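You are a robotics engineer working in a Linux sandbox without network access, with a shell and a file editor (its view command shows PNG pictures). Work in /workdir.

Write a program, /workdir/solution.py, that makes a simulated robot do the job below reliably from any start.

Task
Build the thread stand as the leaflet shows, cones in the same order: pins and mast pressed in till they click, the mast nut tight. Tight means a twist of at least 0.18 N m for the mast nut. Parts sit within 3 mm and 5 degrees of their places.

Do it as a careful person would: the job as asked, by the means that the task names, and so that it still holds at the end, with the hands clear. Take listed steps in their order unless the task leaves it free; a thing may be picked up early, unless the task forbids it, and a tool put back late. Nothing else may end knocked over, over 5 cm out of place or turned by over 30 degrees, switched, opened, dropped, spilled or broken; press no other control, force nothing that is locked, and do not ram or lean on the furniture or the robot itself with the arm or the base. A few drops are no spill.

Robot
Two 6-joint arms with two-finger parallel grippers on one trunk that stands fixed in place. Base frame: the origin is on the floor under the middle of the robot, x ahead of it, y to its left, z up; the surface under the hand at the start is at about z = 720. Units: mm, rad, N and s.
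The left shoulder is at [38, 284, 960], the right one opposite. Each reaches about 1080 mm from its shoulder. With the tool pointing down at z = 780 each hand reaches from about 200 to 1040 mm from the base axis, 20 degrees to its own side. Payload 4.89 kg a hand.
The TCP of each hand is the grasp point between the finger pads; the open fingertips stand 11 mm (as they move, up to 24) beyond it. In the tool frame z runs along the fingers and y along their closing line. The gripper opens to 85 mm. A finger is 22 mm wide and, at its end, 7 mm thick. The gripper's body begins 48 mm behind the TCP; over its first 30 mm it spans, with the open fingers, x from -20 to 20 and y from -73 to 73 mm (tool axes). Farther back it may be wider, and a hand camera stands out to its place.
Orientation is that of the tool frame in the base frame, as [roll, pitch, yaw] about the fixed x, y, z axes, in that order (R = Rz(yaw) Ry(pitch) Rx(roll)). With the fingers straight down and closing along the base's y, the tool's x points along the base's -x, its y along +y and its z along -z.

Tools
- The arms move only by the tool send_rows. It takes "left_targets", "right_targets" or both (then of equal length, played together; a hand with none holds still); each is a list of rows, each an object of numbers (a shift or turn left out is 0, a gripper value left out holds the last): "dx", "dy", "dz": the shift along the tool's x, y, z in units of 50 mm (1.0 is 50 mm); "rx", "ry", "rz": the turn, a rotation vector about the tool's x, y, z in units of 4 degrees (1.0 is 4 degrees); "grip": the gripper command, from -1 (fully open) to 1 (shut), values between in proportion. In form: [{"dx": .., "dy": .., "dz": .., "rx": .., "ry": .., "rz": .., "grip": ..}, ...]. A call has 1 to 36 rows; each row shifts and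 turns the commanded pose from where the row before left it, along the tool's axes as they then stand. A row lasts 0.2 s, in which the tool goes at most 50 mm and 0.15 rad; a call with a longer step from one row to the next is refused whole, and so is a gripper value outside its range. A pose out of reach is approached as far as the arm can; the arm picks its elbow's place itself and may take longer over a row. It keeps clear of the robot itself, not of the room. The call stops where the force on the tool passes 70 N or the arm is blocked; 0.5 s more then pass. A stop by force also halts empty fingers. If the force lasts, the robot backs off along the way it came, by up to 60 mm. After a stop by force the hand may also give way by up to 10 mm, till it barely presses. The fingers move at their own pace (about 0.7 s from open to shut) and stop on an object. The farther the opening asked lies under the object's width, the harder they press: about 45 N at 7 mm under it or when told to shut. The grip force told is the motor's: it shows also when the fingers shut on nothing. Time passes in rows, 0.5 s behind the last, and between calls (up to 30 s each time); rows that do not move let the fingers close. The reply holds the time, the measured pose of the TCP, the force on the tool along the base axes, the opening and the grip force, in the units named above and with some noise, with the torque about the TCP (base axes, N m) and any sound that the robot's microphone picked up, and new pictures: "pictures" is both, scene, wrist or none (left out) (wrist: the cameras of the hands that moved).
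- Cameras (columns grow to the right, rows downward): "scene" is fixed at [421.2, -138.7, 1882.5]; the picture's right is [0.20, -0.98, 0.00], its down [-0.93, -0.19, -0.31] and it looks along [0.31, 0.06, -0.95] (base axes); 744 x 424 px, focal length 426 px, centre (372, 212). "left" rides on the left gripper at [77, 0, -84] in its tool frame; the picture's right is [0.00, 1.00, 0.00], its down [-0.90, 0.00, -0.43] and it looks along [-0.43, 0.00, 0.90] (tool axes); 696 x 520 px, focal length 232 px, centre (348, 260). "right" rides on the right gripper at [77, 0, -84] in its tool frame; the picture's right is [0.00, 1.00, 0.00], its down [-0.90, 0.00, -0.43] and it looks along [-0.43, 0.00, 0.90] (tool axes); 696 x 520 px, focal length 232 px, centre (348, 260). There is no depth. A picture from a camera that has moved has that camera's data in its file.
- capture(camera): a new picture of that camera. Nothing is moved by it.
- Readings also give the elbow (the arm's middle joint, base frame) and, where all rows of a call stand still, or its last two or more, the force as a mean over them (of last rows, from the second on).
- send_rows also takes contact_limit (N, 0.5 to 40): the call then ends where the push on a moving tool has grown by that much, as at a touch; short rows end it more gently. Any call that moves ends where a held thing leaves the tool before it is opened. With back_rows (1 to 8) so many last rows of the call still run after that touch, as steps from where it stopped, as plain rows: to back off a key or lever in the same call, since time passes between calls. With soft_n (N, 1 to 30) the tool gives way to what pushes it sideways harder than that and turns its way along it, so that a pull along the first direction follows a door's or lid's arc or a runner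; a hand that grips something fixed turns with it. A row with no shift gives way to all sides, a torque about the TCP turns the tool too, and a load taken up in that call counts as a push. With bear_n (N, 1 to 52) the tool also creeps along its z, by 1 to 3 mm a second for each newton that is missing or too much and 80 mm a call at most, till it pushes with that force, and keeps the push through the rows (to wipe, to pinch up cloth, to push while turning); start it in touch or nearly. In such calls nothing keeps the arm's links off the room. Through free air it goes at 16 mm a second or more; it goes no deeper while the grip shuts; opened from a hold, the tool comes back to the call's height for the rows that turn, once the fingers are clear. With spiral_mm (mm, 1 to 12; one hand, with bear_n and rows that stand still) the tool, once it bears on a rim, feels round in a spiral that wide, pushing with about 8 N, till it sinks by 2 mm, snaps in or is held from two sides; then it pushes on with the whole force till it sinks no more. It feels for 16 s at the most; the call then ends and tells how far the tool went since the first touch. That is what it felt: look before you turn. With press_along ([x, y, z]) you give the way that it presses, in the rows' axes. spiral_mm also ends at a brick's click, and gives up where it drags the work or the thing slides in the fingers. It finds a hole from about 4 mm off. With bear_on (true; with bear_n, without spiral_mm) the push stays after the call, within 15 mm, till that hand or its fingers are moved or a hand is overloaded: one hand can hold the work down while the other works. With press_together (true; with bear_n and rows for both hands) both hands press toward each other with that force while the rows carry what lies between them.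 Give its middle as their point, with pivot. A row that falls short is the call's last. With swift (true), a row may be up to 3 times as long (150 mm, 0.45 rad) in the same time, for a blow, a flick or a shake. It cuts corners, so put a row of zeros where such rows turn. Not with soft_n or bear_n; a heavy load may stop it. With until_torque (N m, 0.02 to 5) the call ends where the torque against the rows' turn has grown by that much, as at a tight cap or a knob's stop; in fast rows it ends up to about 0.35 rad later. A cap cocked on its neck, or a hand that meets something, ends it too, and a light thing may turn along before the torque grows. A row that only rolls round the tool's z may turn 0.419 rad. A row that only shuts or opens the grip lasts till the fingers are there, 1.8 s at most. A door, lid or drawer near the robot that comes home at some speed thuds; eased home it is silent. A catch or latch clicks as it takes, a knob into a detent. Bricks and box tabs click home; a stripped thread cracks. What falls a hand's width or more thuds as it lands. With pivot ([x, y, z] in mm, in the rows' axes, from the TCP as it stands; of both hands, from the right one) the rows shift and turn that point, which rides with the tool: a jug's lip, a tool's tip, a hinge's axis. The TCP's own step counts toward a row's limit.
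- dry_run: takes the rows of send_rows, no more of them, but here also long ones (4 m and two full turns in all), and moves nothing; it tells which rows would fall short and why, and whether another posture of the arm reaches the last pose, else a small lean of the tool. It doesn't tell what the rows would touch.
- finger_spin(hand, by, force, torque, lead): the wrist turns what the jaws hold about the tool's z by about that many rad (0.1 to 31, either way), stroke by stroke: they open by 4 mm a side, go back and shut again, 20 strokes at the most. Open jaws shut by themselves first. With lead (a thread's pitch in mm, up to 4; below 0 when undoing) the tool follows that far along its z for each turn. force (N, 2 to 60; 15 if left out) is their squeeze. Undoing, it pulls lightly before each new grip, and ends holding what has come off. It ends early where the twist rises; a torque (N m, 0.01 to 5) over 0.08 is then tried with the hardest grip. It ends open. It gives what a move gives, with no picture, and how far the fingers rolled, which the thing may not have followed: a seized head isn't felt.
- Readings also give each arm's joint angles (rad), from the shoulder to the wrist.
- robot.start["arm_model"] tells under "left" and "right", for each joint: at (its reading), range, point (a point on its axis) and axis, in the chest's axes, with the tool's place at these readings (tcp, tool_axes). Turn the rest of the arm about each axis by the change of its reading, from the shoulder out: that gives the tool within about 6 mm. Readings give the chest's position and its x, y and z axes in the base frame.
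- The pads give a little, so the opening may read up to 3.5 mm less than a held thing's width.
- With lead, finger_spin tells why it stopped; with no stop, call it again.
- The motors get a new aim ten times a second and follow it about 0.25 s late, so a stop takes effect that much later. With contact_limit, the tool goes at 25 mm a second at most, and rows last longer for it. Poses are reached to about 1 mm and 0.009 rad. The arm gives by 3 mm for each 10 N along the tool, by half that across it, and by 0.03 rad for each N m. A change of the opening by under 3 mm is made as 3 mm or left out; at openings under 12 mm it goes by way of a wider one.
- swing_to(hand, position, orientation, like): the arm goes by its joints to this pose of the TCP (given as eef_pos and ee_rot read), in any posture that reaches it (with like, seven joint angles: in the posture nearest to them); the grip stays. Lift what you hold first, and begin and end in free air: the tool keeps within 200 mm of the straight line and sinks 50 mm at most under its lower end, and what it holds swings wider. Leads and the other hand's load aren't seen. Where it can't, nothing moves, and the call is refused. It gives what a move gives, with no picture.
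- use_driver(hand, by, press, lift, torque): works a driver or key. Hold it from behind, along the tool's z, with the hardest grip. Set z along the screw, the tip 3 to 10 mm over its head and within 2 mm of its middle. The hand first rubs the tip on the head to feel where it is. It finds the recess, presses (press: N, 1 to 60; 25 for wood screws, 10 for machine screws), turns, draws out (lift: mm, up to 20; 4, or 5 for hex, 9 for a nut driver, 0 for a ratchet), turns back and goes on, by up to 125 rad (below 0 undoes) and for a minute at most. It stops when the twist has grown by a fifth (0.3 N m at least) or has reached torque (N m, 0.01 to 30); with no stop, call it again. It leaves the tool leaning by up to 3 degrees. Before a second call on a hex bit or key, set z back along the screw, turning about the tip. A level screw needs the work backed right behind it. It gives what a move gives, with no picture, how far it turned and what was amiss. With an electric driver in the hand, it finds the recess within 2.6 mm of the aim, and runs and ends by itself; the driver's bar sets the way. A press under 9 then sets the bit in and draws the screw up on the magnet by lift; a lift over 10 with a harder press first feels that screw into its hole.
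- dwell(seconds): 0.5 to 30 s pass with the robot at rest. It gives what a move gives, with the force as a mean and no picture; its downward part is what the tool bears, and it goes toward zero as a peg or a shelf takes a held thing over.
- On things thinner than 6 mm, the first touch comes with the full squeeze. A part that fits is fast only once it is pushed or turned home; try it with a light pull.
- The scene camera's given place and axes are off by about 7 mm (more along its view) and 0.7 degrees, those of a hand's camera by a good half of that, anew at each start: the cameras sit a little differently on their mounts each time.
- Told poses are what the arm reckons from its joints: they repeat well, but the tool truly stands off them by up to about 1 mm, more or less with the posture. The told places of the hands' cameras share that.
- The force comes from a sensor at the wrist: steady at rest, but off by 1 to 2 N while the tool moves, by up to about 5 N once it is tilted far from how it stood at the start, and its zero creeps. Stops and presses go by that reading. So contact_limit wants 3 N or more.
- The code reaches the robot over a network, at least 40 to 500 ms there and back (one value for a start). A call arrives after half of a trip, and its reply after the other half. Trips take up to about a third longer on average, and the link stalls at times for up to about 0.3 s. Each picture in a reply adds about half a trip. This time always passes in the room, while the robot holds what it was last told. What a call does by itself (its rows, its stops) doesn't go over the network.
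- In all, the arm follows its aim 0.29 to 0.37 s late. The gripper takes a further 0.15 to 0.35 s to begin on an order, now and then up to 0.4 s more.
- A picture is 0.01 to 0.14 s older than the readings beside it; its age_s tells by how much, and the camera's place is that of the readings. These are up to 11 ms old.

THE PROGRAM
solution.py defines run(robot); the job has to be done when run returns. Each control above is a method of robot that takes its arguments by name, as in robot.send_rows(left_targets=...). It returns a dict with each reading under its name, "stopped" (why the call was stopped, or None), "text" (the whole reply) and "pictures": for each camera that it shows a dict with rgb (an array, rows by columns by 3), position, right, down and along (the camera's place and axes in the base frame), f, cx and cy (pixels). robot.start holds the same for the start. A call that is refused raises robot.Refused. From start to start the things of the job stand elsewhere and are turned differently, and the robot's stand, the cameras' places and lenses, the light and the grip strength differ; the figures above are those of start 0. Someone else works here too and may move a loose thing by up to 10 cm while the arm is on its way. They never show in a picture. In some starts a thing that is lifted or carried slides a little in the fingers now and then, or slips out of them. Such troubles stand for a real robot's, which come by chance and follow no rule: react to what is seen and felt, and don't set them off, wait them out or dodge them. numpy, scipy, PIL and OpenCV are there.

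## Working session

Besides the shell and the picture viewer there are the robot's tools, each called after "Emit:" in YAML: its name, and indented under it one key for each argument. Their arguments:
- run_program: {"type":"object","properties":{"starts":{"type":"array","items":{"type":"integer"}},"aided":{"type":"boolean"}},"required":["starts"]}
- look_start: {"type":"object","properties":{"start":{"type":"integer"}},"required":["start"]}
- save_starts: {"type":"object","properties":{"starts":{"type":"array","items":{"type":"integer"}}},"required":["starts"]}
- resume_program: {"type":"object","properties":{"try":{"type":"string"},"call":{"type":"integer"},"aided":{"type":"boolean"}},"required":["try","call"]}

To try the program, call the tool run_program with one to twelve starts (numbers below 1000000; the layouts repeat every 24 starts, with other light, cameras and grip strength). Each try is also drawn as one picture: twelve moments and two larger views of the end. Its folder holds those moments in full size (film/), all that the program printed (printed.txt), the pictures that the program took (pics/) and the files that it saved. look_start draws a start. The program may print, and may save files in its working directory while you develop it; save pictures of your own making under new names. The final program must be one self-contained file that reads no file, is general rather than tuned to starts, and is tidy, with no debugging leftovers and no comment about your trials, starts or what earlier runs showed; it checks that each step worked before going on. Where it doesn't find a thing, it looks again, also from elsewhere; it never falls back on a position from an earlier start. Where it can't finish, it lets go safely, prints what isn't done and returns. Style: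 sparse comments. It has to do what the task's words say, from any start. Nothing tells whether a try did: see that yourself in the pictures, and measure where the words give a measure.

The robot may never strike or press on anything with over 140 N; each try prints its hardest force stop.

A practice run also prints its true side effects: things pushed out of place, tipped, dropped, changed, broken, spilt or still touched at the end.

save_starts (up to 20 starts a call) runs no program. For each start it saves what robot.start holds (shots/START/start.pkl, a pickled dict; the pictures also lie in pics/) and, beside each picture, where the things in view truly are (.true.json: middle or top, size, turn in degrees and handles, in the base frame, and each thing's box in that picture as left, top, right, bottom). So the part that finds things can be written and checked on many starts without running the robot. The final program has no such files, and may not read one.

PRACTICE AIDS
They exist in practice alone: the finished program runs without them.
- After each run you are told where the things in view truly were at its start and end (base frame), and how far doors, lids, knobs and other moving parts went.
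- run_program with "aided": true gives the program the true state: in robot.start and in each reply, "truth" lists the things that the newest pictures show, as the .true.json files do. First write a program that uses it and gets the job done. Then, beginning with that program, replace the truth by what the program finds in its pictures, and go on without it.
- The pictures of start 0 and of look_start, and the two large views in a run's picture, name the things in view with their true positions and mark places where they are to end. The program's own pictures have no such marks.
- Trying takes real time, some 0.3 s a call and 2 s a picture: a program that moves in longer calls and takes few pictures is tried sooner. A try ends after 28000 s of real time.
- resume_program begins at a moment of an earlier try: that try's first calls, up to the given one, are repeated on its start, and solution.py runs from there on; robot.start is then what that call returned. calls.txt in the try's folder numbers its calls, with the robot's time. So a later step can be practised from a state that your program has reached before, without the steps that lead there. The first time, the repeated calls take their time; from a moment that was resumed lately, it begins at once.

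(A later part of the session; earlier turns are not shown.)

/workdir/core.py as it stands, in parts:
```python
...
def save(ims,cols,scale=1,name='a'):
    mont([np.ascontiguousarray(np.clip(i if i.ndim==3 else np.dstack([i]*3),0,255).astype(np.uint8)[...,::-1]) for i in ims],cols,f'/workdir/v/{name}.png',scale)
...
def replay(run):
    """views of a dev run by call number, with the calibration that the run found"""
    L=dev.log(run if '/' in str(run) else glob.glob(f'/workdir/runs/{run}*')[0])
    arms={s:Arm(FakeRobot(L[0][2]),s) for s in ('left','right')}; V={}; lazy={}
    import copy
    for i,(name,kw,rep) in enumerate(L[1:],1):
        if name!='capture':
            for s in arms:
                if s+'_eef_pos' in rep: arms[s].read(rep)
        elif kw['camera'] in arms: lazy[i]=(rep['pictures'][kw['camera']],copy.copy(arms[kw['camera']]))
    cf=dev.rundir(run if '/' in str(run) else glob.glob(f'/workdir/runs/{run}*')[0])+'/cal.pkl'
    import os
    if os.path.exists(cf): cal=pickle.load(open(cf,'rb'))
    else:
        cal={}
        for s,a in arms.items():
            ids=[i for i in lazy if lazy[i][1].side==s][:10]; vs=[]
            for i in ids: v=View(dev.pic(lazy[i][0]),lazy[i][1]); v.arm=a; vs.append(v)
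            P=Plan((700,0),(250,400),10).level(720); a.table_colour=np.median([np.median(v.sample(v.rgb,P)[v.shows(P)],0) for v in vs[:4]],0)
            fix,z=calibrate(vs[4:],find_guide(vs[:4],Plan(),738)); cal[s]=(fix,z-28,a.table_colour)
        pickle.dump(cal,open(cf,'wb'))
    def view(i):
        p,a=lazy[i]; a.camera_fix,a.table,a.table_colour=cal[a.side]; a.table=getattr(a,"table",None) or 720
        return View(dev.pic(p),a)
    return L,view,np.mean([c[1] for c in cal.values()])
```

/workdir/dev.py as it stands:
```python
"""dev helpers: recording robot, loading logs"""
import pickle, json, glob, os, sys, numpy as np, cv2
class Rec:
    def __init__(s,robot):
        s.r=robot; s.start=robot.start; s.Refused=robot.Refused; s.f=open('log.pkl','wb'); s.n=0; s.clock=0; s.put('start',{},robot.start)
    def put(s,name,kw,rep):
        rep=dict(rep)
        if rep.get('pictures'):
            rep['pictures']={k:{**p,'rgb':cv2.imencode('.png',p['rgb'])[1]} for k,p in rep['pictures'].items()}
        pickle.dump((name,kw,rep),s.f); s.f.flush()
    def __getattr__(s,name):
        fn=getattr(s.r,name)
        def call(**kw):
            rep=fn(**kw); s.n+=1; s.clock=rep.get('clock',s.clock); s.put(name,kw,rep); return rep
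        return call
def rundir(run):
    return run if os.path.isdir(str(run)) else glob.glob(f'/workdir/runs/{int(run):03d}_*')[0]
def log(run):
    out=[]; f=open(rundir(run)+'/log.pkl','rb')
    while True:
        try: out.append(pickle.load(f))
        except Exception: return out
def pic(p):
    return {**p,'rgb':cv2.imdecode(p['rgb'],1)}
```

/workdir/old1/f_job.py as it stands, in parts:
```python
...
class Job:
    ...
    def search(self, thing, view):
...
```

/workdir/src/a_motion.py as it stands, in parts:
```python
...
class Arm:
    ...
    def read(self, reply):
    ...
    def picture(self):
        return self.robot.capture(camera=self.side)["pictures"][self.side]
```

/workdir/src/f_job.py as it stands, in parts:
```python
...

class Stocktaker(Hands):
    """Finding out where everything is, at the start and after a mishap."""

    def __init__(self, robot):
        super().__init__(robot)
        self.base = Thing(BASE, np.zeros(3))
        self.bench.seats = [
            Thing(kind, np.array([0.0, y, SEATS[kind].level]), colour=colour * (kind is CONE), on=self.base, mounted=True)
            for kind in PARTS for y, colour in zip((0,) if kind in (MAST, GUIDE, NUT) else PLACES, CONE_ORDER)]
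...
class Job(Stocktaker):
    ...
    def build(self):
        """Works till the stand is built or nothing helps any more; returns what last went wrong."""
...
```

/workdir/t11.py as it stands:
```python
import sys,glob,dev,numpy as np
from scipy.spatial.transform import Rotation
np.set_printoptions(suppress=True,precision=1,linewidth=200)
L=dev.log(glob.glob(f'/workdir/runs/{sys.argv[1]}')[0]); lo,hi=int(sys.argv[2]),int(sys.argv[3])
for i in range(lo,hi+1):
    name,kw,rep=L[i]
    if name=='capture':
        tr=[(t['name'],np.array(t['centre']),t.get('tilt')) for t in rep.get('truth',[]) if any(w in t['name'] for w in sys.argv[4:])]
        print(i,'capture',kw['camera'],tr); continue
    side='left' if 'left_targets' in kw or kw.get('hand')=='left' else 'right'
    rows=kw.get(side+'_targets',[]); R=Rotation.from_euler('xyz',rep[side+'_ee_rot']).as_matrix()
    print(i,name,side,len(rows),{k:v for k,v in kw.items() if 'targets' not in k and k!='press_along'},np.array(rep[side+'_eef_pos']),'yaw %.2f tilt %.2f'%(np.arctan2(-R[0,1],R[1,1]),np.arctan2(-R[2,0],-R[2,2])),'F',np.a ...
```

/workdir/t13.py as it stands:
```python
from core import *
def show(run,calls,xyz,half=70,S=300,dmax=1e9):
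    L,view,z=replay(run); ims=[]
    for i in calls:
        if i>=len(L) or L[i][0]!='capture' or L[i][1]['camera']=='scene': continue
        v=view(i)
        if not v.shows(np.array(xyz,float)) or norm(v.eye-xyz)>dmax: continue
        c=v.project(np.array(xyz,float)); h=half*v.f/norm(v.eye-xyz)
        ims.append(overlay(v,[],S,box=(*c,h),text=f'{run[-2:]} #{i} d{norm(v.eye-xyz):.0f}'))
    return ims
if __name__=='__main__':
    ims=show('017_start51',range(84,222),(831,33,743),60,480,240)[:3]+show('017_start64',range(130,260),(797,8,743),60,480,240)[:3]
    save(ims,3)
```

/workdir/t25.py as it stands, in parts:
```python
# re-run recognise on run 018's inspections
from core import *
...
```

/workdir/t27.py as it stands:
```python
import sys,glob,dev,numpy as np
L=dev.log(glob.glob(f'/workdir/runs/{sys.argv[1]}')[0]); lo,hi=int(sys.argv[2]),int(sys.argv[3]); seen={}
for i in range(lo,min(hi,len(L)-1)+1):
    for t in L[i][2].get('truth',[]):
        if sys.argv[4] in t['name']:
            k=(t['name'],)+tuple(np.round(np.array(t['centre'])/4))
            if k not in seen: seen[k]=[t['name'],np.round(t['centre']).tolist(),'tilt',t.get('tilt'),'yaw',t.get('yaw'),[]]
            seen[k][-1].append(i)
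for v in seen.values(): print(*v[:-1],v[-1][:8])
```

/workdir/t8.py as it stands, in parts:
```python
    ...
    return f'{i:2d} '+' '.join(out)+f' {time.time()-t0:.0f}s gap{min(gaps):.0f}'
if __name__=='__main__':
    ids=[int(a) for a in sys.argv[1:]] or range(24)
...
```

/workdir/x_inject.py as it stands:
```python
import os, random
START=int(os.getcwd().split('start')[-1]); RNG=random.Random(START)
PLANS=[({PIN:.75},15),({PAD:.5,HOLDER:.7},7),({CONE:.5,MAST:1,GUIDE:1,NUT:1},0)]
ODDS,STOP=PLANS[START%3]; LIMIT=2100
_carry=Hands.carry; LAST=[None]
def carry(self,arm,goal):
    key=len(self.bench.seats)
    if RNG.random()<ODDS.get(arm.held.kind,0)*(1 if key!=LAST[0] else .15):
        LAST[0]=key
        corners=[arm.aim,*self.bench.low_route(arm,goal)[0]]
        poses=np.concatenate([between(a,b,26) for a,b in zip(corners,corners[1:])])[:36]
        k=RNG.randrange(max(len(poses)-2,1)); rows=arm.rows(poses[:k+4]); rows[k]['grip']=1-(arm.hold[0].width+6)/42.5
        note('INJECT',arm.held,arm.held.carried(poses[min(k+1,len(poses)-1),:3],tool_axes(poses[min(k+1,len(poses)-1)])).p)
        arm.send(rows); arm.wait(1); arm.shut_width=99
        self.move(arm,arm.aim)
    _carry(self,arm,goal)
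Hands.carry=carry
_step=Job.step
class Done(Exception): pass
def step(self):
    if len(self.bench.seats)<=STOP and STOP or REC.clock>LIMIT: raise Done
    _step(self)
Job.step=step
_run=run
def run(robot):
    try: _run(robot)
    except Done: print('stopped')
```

View /workdir/v/a.png

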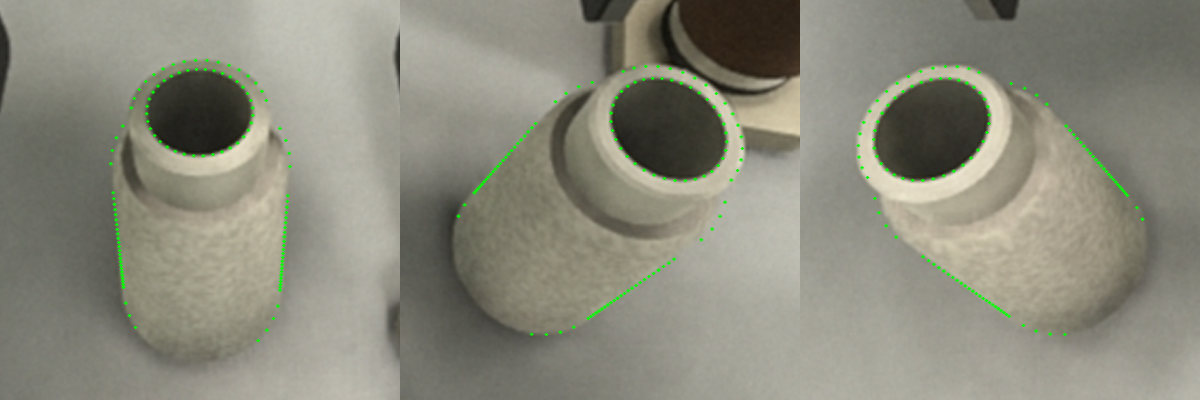

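```bash
cd /workdir && cat build.py; ls src old2; grep -n "DEV" src/*.py | grep -v "note(" ; cp -r src old3; cat > rp.py <<'E'
# replays a logged run with the source that made it; dumps every stray search to cases/
import sys,os,glob,pickle,numpy as np,dev
run,srcdir=sys.argv[1],sys.argv[2]; d=glob.glob(f'/workdir/runs/{run}')[0]; L=dev.log(d)
os.makedirs(f'/workdir/tmp/{run}',exist_ok=True); os.chdir(f'/workdir/tmp/{run}')
G={'__name__':'sol'}
import types; mod=types.ModuleType('sol'); sys.modules['sol']=mod; G=mod.__dict__
for f in sorted(glob.glob(f'/workdir/{srcdir}/[a-y]_*.py')): exec(compile(open(f).read(),f,'exec'),G)
for f in sys.argv[3:]: exec(compile(open('/workdir/'+f).read(),f,'exec'),G)
class End(Exception): pass
class R:
    def __init__(s): s.start=L[0][2]; s.n=0; s.clock=0; s.Refused=KeyError
    def __getattr__(s,name):
        def call(**kw):
            s.n+=1
            if s.n>=len(L): raise End('log ended')
            if L[s.n][0]!=name: raise End(f'diverged at {s.n}')
            rep=dict(L[s.n][2]); s.clock=rep.get('clock',s.clock)
            if rep.get('pictures'): rep['pictures']={k:dev.pic(p) for k,p in rep['pictures'].items()}
            return rep
        return call
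rob=R(); G['REC']=rob; G['note']=lambda *a:None; G['dev']=dev
_look=G['Hands'].look
def look(self,arm):
    v=_look(self,arm); v.n=rob.n; return v
G['Hands'].look=look
plain=lambda t:dict(kind=t.kind.name,p=t.p.copy(),R=t.R.copy(),colour=t.colour,mounted=t.mounted,on=t.on.kind.name if t.on else None)
cases=[]; S=G['Stocktaker']; _seek=S.seek; _insp=S.inspect; _adopt=S.adopt
def seek(self,wanted,views,earlier):
    b=self.bench
    cases.append(dict(run=run,n=rob.n,wanted=plain(wanted),things=[plain(t) for t in b.things],seats=[plain(t) for t in b.seats],stock=[plain(t) for t in self.stock],z=b.z,wall=b.wall,views=[v.n for v in views],earlier=[v.n for v in earlier],inspections=[],adopted=None))
    _seek(self,wanted,views,earlier)
def inspect(self,thing):
    vs=_insp(self,thing); cases[-1]['inspections'].append((plain(thing),[v.n for v in vs])); return vs
def adopt(self,part):
    cases[-1]['adopted']=plain(part); _adopt(self,part)
S.seek,S.inspect,S.adopt=seek,inspect,adopt
job=G['Job'](rob)
try: job.build()
except Exception as e: print(run,'ended',repr(e),rob.n,len(L))
os.makedirs('/workdir/cases',exist_ok=True); pickle.dump(cases,open(f'/workdir/cases/{run}.pkl','wb')); print(run,len(cases),'cases')
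E
(for s in 101 104 113 99 102 108; do OMP_NUM_THREADS=1 python rp.py 020_start$s old3 x_inject.py; done > rp1.log 2>&1 &) ; (for s in 117 100 103 106 112; do OMP_NUM_THREADS=1 python rp.py 020_start$s old3 x_inject.py; done > rp2.log 2>&1; for s in 74 77 81 90 95; do OMP_NUM_THREADS=1 python rp.py 019_start$s old2; done >> rp2.log 2>&1 &) > /dev/null 2>&1 & sleep 420; cat rp1.log rp2.log
```

```text
import glob,sys
src=''.join(open(f).read() for f in sorted(glob.glob('/workdir/src/[a-y]_*.py')))
if 'final' in sys.argv:
    src=''.join(l for l in src.splitlines(True) if '#DEV' not in l)
else:
    src+='''

import sys
sys.path.insert(0,'/workdir')
import dev
np.set_printoptions(suppress=True,precision=1,linewidth=250)
def note(*a):
    f=lambda x: f'{x:.2f}' if isinstance(x,float) else str(x)
    open('notes.txt','a').write(f'{REC.n} t{REC.clock:.0f} '+' '.join(map(f,a))+'\\n')
'''
    for a in sys.argv[1:]: src+=open(a).read()
open('/workdir/solution.py','w').write(src)
old2:
a_motion.py
b_shapes.py
c_vision.py
d_find.py
e_plan.py
f_job.py

src:
a_motion.py
b_shapes.py
c_vision.py
d_find.py
e_plan.py
f_job.py
src/f_job.py:215:        dev.pickle.dump({a.side: (a.camera_fix, a.table or 720, a.table_colour) for a in self.arms}, open("cal.pkl", "wb"))  #DEV
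src/f_job.py:623:    robot = dev.Rec(robot)  #DEV
src/f_job.py:624:    global REC; REC = robot  #DEV
src/f_job.py:630:        robot.capture(camera="scene")  #DEV
020_start101 ended Done() 1156 1157
020_start101 13 cases
020_start117 12 cases
020_start100 ended Done() 826 827
020_start100 7 cases
020_start103 ended Done() 804 805
020_start103 7 cases
```

```bash
cd /workdir && for s in 99 100 102 117; do echo == $s; python t27.py 020_start$s 60 1200 pin | awk '{print}' | grep -v "tilt 0 yaw" | cut -c1-110 | head -40; done; cat rp1.log rp2.log
```

```text
== 99
spool pin [830.0, -306.0, 725.0] tilt 90 yaw 48.0 [80, 81, 82, 83, 84, 85, 86, 87]
spool pin [830.0, -307.0, 725.0] tilt 90 yaw 48.0 [140, 141]
spool pin [830.0, -307.0, 769.0] tilt 90 yaw 48.0 [142]
spool pin [787.0, -206.0, 743.0] tilt 90 yaw 40.0 [143, 144, 145, 146, 147, 148, 149, 150]
spool pin [788.0, -205.0, 743.0] tilt 90 yaw 41.0 [201, 202]
spool pin [788.0, -205.0, 787.0] tilt 90 yaw 41.0 [203]
spool pin [795.0, 54.0, 815.0] tilt 179 yaw 142.0 [204, 205, 206]
spool pin [795.0, 54.0, 788.0] tilt 179 yaw 142.0 [207, 210]
spool pin [795.0, 53.0, 787.0] tilt 179 yaw 142.0 [208, 211]
spool pin [794.0, 53.0, 787.0] tilt 179 yaw 142.0 [209]
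spool pin [795.0, 53.0, 783.0] tilt 179 yaw 142.0 [212, 213]
spool pin [790.0, 55.0, 783.0] tilt 177 yaw 150.0 [214]
spool pin [789.0, 57.0, 783.0] tilt 178 yaw 150.0 [215, 216, 217]
spool pin [789.0, 56.0, 817.0] tilt 178 yaw 150.0 [218]
spool pin [795.0, -216.0, 817.0] tilt 178 yaw 129.0 [219, 220]
spool pin [798.0, -215.0, 817.0] tilt 178 yaw 129.0 [221]
spool pin [798.0, -215.0, 791.0] tilt 178 yaw 129.0 [222, 223, 224]
spool pin [798.0, -215.0, 776.0] tilt 178 yaw 130.0 [225]
spool pin [798.0, -215.0, 771.0] tilt 178 yaw 129.0 [226, 227, 228, 229, 230, 231, 232, 233]
spool pin [902.0, -89.0, 725.0] tilt 90 yaw -176.0 [239]
spool pin [926.0, -87.0, 725.0] tilt 90 yaw -176.0 [240, 241, 242, 243, 244, 245, 246, 247]
spool pin [922.0, -68.0, 725.0] tilt 90 yaw -147.0 [302, 303, 304, 305, 306, 307, 308, 309]
spool pin [922.0, -68.0, 769.0] tilt 90 yaw -146.0 [363]
spool pin [796.0, -25.0, 815.0] tilt 1 yaw 25.0 [364, 365, 366]
spool pin [796.0, -24.0, 787.0] tilt 1 yaw 25.0 [367, 368, 369, 370]
spool pin [891.0, -207.0, 725.0] tilt 90 yaw 59.0 [387]
spool pin [894.0, -202.0, 725.0] tilt 90 yaw 59.0 [388, 389, 390, 391, 392, 393, 394, 395]
spool pin [899.0, -198.0, 725.0] tilt 90 yaw 31.0 [467, 468]
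spool pin [900.0, -198.0, 768.0] tilt 90 yaw 31.0 [469]
spool pin [795.0, -136.0, 820.0] tilt 179 yaw 51.0 [470, 471, 472]
spool pin [797.0, -135.0, 792.0] tilt 179 yaw 51.0 [473, 474, 475]
spool pin [798.0, -135.0, 792.0] tilt 179 yaw 51.0 [476, 477]
spool pin [798.0, -135.0, 776.0] tilt 179 yaw 51.0 [478]
spool pin [798.0, -135.0, 771.0] tilt 179 yaw 51.0 [479, 480, 481, 482, 483, 484, 485, 486]
== 100
spool pin [902.0, -37.0, 725.0] tilt 90 yaw -1.0 [119, 120, 121, 122, 123, 124, 125, 126]
spool pin [903.0, -37.0, 768.0] tilt 90 yaw -2.0 [180]
spool pin [796.0, 156.0, 816.0] tilt 1 yaw -62.0 [181, 182, 183]
spool pin [796.0, 155.0, 789.0] tilt 1 yaw -62.0 [184, 185]
spool pin [797.0, 155.0, 775.0] tilt 1 yaw -62.0 [186]
spool pin [797.0, 154.0, 771.0] tilt 1 yaw -62.0 [187]
spool pin [798.0, 155.0, 771.0] tilt 1 yaw -62.0 [188, 189, 190, 191, 192, 193, 194, 195]
spool pin [797.0, -114.0, 771.0] tilt 2 yaw -39.0 [605, 606, 607, 608, 609, 610, 611, 612]
spool pin [797.0, 155.0, 771.0] tilt 1 yaw -62.0 [693, 694, 695, 696, 697, 698, 699, 700]
== 102
spool pin [863.0, -123.0, 725.0] tilt 90 yaw -143.0 [80]
spool pin [916.0, -83.0, 725.0] tilt 90 yaw -145.0 [81, 82, 83, 84, 85, 86, 87, 88]
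spool pin [916.0, -83.0, 769.0] tilt 90 yaw -146.0 [144]
spool pin [747.0, 104.0, 819.0] tilt 1 yaw -42.0 [145, 146]
spool pin [745.0, 105.0, 819.0] tilt 1 yaw -42.0 [147]
spool pin [745.0, 105.0, 792.0] tilt 1 yaw -42.0 [148, 149, 150, 151, 152]
spool pin [746.0, 104.0, 776.0] tilt 1 yaw -42.0 [153]
spool pin [747.0, 105.0, 771.0] tilt 1 yaw -42.0 [154]
spool pin [746.0, 105.0, 771.0] tilt 1 yaw -42.0 [155, 156, 157, 158, 159, 160, 161, 162]
spool pin [819.0, -31.0, 725.0] tilt 90 yaw 23.0 [170, 171, 172, 173, 174, 175, 176, 177]
spool pin [820.0, -30.0, 769.0] tilt 90 yaw 23.0 [233]
spool pin [748.0, -167.0, 814.0] tilt 179 yaw 26.0 [234, 235]
spool pin [746.0, -166.0, 813.0] tilt 179 yaw 25.0 [236]
spool pin [746.0, -166.0, 787.0] tilt 179 yaw 25.0 [237]
spool pin [746.0, -165.0, 774.0] tilt 179 yaw 25.0 [238]
spool pin [747.0, -165.0, 771.0] tilt 180 yaw 25.0 [239, 240, 241, 242, 243, 244, 245, 246]
spool pin [825.0, -159.0, 725.0] tilt 90 yaw -161.0 [252, 253, 254, 255, 256, 257, 258, 259]
spool pin [825.0, -160.0, 768.0] tilt 90 yaw -161.0 [362]
spool pin [747.0, -84.0, 820.0] tilt 1 yaw 19.0 [363, 364, 365]
spool pin [747.0, -84.0, 792.0] tilt 1 yaw 19.0 [366]
spool pin [747.0, -83.0, 783.0] tilt 2 yaw 19.0 [367, 368]
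spool pin [755.0, -126.0, 743.0] tilt 90 yaw 11.0 [369, 370, 371, 372, 373, 374, 375, 376]
spool pin [754.0, -126.0, 743.0] tilt 90 yaw 11.0 [624, 625]
spool pin [754.0, -127.0, 787.0] tilt 90 yaw 11.0 [626]
spool pin [802.0, 77.0, 725.0] tilt 90 yaw 180.0 [627, 628, 629, 630, 631, 632, 633, 634]
== 117
spool pin [807.0, -191.0, 740.0] tilt 81 yaw -46.0 [80]
spool pin [805.0, -192.0, 738.0] tilt 72 yaw -30.0 [81, 82, 83, 84, 85, 86, 87, 88]
spool pin [806.0, -192.0, 782.0] tilt 72 yaw -30.0 [143]
spool pin [748.0, 105.0, 816.0] tilt 1 yaw -27.0 [144, 145]
spool pin [746.0, 105.0, 816.0] tilt 1 yaw -27.0 [146]
spool pin [746.0, 105.0, 789.0] tilt 1 yaw -27.0 [147, 148, 150]
spool pin [747.0, 104.0, 788.0] tilt 1 yaw -27.0 [149, 151]
spool pin [746.0, 104.0, 774.0] tilt 1 yaw -27.0 [152]
spool pin [747.0, 104.0, 771.0] tilt 1 yaw -27.0 [153, 154, 155, 156, 157, 158, 159, 160]
spool pin [811.0, -248.0, 725.0] tilt 90 yaw 5.0 [187, 188, 189, 190, 191, 192, 193, 194]
spool pin [813.0, -248.0, 768.0] tilt 90 yaw 14.0 [250]
spool pin [746.0, -84.0, 814.0] tilt 4 yaw -135.0 [251, 252]
spool pin [747.0, -83.0, 815.0] tilt 4 yaw -135.0 [253]
spool pin [747.0, -83.0, 787.0] tilt 4 yaw -135.0 [254, 255, 256]
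spool pin [746.0, -83.0, 788.0] tilt 4 yaw -135.0 [257, 258]
spool pin [746.0, -83.0, 783.0] tilt 3 yaw -135.0 [259, 260, 261]
spool pin [742.0, -81.0, 783.0] tilt 3 yaw -141.0 [262, 263, 264]
spool pin [742.0, -81.0, 817.0] tilt 3 yaw -142.0 [265]
spool pin [745.0, -164.0, 817.0] tilt 3 yaw 152.0 [266, 267]
spool pin [750.0, -166.0, 818.0] tilt 3 yaw 152.0 [268]
spool pin [749.0, -167.0, 791.0] tilt 3 yaw 152.0 [269]
spool pin [750.0, -166.0, 791.0] tilt 3 yaw 152.0 [270]
spool pin [750.0, -166.0, 775.0] tilt 4 yaw 152.0 [271]
spool pin [749.0, -165.0, 771.0] tilt 4 yaw 151.0 [272, 273, 274, 275, 276, 277, 278, 279]
spool pin [980.0, 73.0, 725.0] tilt 90 yaw 52.0 [403, 404, 405, 406, 407, 408, 409, 410]
020_start101 ended Done() 1156 1157
020_start101 13 cases
020_start104 ended Done() 1007 1008
020_start104 10 cases
020_start117 12 cases
020_start100 ended Done() 826 827
020_start100 7 cases
020_start103 ended Done() 804 805
020_start103 7 cases
```

```bash
cd /workdir && grep -E "^(20[0-9]|21[0-9]|22[0-6]|47[0-9]) " runs/020_start99/notes.txt | cut -c1-200; grep -E "^(23[0-9]|36[0-9]|37[0-9]) " runs/020_start102/notes.txt | cut -c1-200;  grep -E "^(24[0-9]|25[0-9]|26[0-9]|27[0-3]) " runs/020_start117/notes.txt | cut -c1-200; python t11.py 020_start99 203 218 | cut -c1-230
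```

```text
202 t391 grasp pin right [ 805.1 -225.7  764.6   -0.9   -0.7] [ 0.7  0.2 -0.2] 9.90 38.50 [2.  0.7 0.3]
205 t398 locate base [-0.5 -0.2  0. ] 0.15 0.90
212 t407 lower [ 0.6 -0.1 12.1] [-0.6  3.3  3.1] False
213 t409 push [775.5  46.2 809.9] [-0.7  3.2  3.6] False
214 t427 spiral [-5.0, 2.5, -2.3] [-1.2 -0.4  9.8] None False
216 t429 lower [-5.4  3.4  9.6] [-0.1  2.3  3.4] False
217 t431 push [769.8  48.9 807.6] [-0.7  3.   3.5] False
218 t432 TROUBLE the pin stuck 10 mm over its place
220 t437 locate base [-1.8  0.3  0. ] 0.20 0.74
225 t445 lower [4.1 0.5 2.2] [-1.2  2.9  2.2] False
226 t447 push [ 777.4 -216.2  795.5] [-0.8  2.6  4.7] True
471 t951 locate base [-0.4  0.3  0. ] 0.05 0.80
478 t961 lower [0.  0.5 0.7] [-1.8  2.4  4.7] False
479 t964 push [ 777.6 -124.5  788.6] [-1.5  1.6  5.5] True
232 t428 grasp pin right [832.1 -57.  747.4  -1.2  -0.7] [-0.4 -1.   0.4] 9.90 43.20 [ 1.  -0.2 -0.9]
235 t436 locate base [-1.5 -1.   0. ] 0.20 0.79
238 t441 lower [-0.1  0.3  4.1] [ 1.1 -1.6 -6.3] False
239 t444 push [ 724.2 -168.8  800.5] [ 0.7 -0.8 -0.9] True
361 t643 grasp pin right [ 818.  -139.6  748.3   -1.2    0.5] [-0.4  0.4  0. ] 9.60 42.70 [ 0.  -2.6  2.3]
364 t652 locate base [1.5 1.5 0. ] -0.87 0.99
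367 t656 lower [ 0.4 -0.1  7.3] [-1.2 -3.2  5.5] False
368 t658 push [744.9 -60.4 804.7] [-0.8 -4.   6.3] False
378 t680 TROUBLE the pin is not home
243 t454 locate pin [-0.8  0.6  0. ] -0.46 0.79
245 t457 locate pin [-0.3 -0.6  0. ] -0.21 0.87
249 t464 grasp pin right [ 804.4 -219.   745.6    1.9   -0.9] [-0.1  0.1  1.2] 10.00 42.10 [ 0.5 -0.6  2.2]
252 t470 locate base [-0.6  0.2  0. ] 0.06 0.94
259 t480 lower [-0.2  0.3 12.6] [-1.7 -1.5  2.3] False
260 t482 push [727.3 -93.2 812.9] [-2.5 -1.   2.1] False
261 t499 spiral [-4.5, 2.2, -3.0] [-1.5 -4.4  8.8] None False
263 t502 lower [-4.9  4.   9.3] [-1.3 -2.   1.8] False
264 t504 push [723.4 -90.2 809.6] [-1.5 -2.3  2.2] False
265 t505 TROUBLE the pin stuck 9 mm over its place
267 t508 locate base [1.1 0.5 0. ] -0.36 0.87
271 t514 lower [ 2.8 -2.2  1.6] [-0.1 -1.4  0.1] False
272 t517 push [ 734.  -151.2  797.3] [ 0.5 -2.1  2.1] True
203 send_rows right 1 {} [ 805.4 -225.4  808.2] yaw -0.87 tilt -0.69 F [ 1.7  0.9 -1.2] w 9.9 39.0  []
204 send_rows right 19 {} [775.5  46.4 842.3] yaw 0.36 tilt 0.88 F [-1.   2.8  1.8] w 9.9 38.6  []
205 capture right []
206 send_rows right 1 {} [775.5  46.3 842.1] yaw 0.36 tilt 0.88 F [-1.1  2.9  1.9] w 9.9 38.9  []
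207 send_rows right 1 {'contact_limit': 5} [775.4  46.6 815. ] yaw 0.36 tilt 0.88 F [-0.6  2.9  2.5] w 9.9 38.8  []
208 send_rows right 1 {} [775.2  45.6 814.6] yaw 0.36 tilt 0.88 F [-0.5  3.   2.5] w 9.9 39.1  []
209 send_rows right 1 {} [774.   46.  814.7] yaw 0.36 tilt 0.88 F [-1.1  2.9  2.1] w 9.9 38.7  []
210 send_rows right 1 {} [774.6  47.  814.4] yaw 0.36 tilt 0.88 F [-0.6  2.9  2.4] w 9.9 38.5  []
211 send_rows right 1 {} [774.9  46.  814.9] yaw 0.36 tilt 0.88 F [-1.2  2.8  2.1] w 9.9 39.1  []
212 send_rows right 1 {'contact_limit': 5} [775.1  46.2 810.2] yaw 0.36 tilt 0.88 F [-0.6  3.3  3.1] w 9.9 38.7 ght hand): the force on the tool changed by as much as was a []
213 send_rows right 10 {'contact_limit': 14} [775.5  46.2 809.9] yaw 0.36 tilt 0.89 F [-0.7  3.2  3.6] w 9.9 38.8 ght hand): the force on the tool changed by as much as was a []
214 send_rows right 3 {'bear_n': 9, 'spiral_mm': 5} [769.9  48.4 807.6] yaw 0.37 tilt 0.88 F [-1.2 -0.4  9.8] w 9.9 38.6  []
215 send_rows right 1 {} [769.5  49.2 807.8] yaw 0.38 tilt 0.88 F [-1.   2.1  3.5] w 9.9 38.6  []
216 send_rows right 1 {'contact_limit': 5} [769.6  49.1 807.8] yaw 0.38 tilt 0.88 F [-0.1  2.3  3.4] w 9.9 38.3 ght hand): the force on the tool changed by as much as was a []
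217 send_rows right 10 {'contact_limit': 14} [769.8  48.9 807.6] yaw 0.38 tilt 0.88 F [-0.7  3.   3.5] w 9.9 38.7 ght hand): the force on the tool changed by as much as was a []
218 send_rows right 1 {} [769.8  49.  841.7] yaw 0.38 tilt 0.87 F [-1.2  3.   1.7] w 9.9 38.5  []
```

```bash
cd /workdir && sleep 400; cat rp1.log rp2.log; grep -h spiral runs/019*/notes.txt runs/020*/notes.txt | cut -c1-140; python - <<'E'
import glob,re
for f in sorted(glob.glob('/workdir/runs/0[12][90]*/notes.txt')):
    kind=None; out=[]
    for l in open(f):
        w=l.split()
        if len(w)<4: continue
        if w[2]=='====': kind=w[3]
        if w[2]=='lower' and kind in('pin','mast'): out.append(kind[0]+re.search(r'\[(.*?)\]',l).group(1).split()[2]+('!' if 'True' in l else ''))
        if w[2]=='push': out.append('C' if 'True' in l else 'x')
    print(f.split('/')[-2][-8:],' '.join(out))
E
```

```text
020_start101 ended Done() 1156 1157
020_start101 13 cases
020_start104 ended Done() 1007 1008
020_start104 10 cases
020_start113 ended Done() 1153 1154
020_start113 10 cases
020_start99 ended Done() 646 647
020_start99 6 cases
020_start102 ended Done() 1120 1121
020_start102 14 cases
020_start117 12 cases
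020_start100 ended Done() 826 827
020_start100 7 cases
020_start103 ended Done() 804 805
020_start103 7 cases
020_start106 ended Done() 942 943
020_start106 9 cases
020_start112 ended Done() 925 926
020_start112 9 cases
019_start74 23 cases
227 t374 spiral [-0.4, -0.1, -54.1] [-0.1 -0.2  2. ] stopped in row 3 (right hand): it sank and bears again, or is held fro False
394 t634 spiral [-1.9, -3.4, -0.4] [1.7 3.7 7. ] None False
406 t667 spiral [4.9, -0.3, -0.1] [-4.3  3.3  8.2] None False
419 t694 spiral [-0.3, 3.3, -24.5] [0.8 0.1 2.3] stopped in row 3 (left hand): it sank and bears again, or is held from False
539 t1035 spiral [-5.1, 2.1, -1.0] [ 0.9 -4.1  7. ] None False
556 t1076 spiral [-5.1, 1.3, -1.0] [ 0.4 -3.8  7.4] None False
569 t1112 spiral [-0.5, 5.1, -0.5] [-0.6 -3.1  7.2] None False
643 t1269 spiral [-4.9, -1.1, -0.9] [ 2.1 -2.6  5.7] None False
658 t1306 spiral [-3.0, 1.7, -23.5] [ 2.2 -0.2  0. ] stopped in row 3 (right hand): it sank and bears again, or is held fro False
595 t1003 spiral [4.9, -1.8, -0.3] [-0.5  1.5  6.9] None False
778 t1332 spiral [-1.7, 0.6, -39.7] [-0.9  0.   2.3] stopped in row 3 (left hand): it sank and bears again, or is held from False
261 t499 spiral [-4.5, 2.2, -3.0] [-1.5 -4.4  8.8] None False
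214 t427 spiral [-5.0, 2.5, -2.3] [-1.2 -0.4  9.8] None False
_start73 p3.2 C p2.9 C p2.4 C p4.3 C m1.1 C
_start74 p3.8 C p3.1 C p6.3 C
_start77 p2.7 C p4.1 C p3.6 C p4.9 C
_start79 p3.8 C p4.4 C p3.2 C p3.7 C m0.8 C
_start81 p5.9 C p3.7 C p3.6 C p4.7 C m1.1 C
_start83 p3.5 C p4.2 C p4.1 C p4.4 C m1.1 C
_start85 p6.9 C p4.4 C p3.6 C p4.8 C m4.1 C
_start87 p3.3 C p4. C p2.5 C p4. C m1.2 C
_start90 p3.5 C p4.5 C p4.1 C p4.9 C m-0.3 m24.2 x m23.3 x m23.3 x m22.2 x m22.8 x m21.9 x m2.6 m24.8 x m21.9 x m26.2 x m1.7 x C
_start92 p10.3 C p5. C p4.3 C p4. C m0.9 x C
_start95 p3. C p4. C p3.4 C p4.5 C m1. x C
_start96 p4.3 C p4.3 C p4.4 C p3. C m1.1 C
start100 p4.3 C p4.5 C p2.8 C p11.3 C
start101 p4.4 C p3. C p10.7 C p5.5 C
start102 p1.2 C p4.1 C p7.3 x
start103 p4.1 C p3.8 C p4. C p4.5 C
start104 p2.9 C p3.3 C p3.1 C p4.8 C
start106 p3.9 C p4.4 C p4.1 C p3.8 C
start108 
start110 p2.4 C p4.2 C p3.8 C p21.5 C
start112 p5.5 C p4.5 C p3.9 C p3.1 C
start113 p3.6 C p3.4 C p3.2 C p10.2 C m1.2 m9. x C
start117 p2.6 C p9.4 C p12.6 x p9.3 x p1.6 C
_start99 p12.1 x p9.6 x p2.2 C p4.6 C p0.7 C p0.4 p-0.1 p4.2 C
```

```bash
cd /workdir && python - <<'E'
import dev,glob,numpy as np
for run,xy,lo in (('020_start117',(749,-165),272),('020_start100',(797,-114),100),('020_start99',(798,-215),226)):
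    L=dev.log(glob.glob(f'/workdir/runs/{run}')[0]); last=None
    for i in range(lo,len(L)):
        for t in L[i][2].get('truth',[]):
            if 'pin' in t['name'] and np.hypot(*(np.array(t['centre'][:2])-xy))<8:
                k=(tuple(t['centre']),t.get('tilt'),t.get('yaw'))
                if k!=last: print(run,i,k)
                last=k
    print({k:v for k,v in t.items()})
E
cat > t29.py <<'E'
from t13 import *
ims=show('020_start100',range(160,170),(902,-37,725),60,400,200)[:3]+show('020_start108',range(120,150),(733,-405,725),60,400,200)[:3]+show('020_start117',range(395,525),(980,73,725),60,400,260)[:3]
save(ims,3)
E
python t29.py
```

```text
020_start117 272 ((749.0, -165.0, 771.0), 4, 151.0)
020_start117 273 ((749.0, -165.0, 771.0), 3, 151.0)
{'name': 'spool pin', 'centre': [749.0, -165.0, 771.0], 'size': [10.0, 10.0, 90.0], 'yaw': 151.0, 'tilt': 3, 'foot_top_z': [726.0, 816.0]}
020_start100 100 ((797.0, -115.0, 771.0), 1, -39.0)
020_start100 207 ((797.0, -115.0, 771.0), 0, -39.0)
020_start100 605 ((797.0, -114.0, 771.0), 2, -39.0)
020_start100 606 ((797.0, -114.0, 771.0), 1, -39.0)
{'name': 'spool pin', 'centre': [797.0, -114.0, 771.0], 'size': [10.0, 10.0, 90.0], 'yaw': -39.0, 'tilt': 1, 'foot_top_z': [726.0, 816.0]}
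020_start99 226 ((798.0, -215.0, 771.0), 178, 129.0)
020_start99 372 ((798.0, -215.0, 771.0), 179, 129.0)
{'name': 'spool pin', 'centre': [798.0, -215.0, 771.0], 'size': [10.0, 10.0, 90.0], 'yaw': 129.0, 'tilt': 179, 'foot_top_z': [726.0, 816.0]}
```

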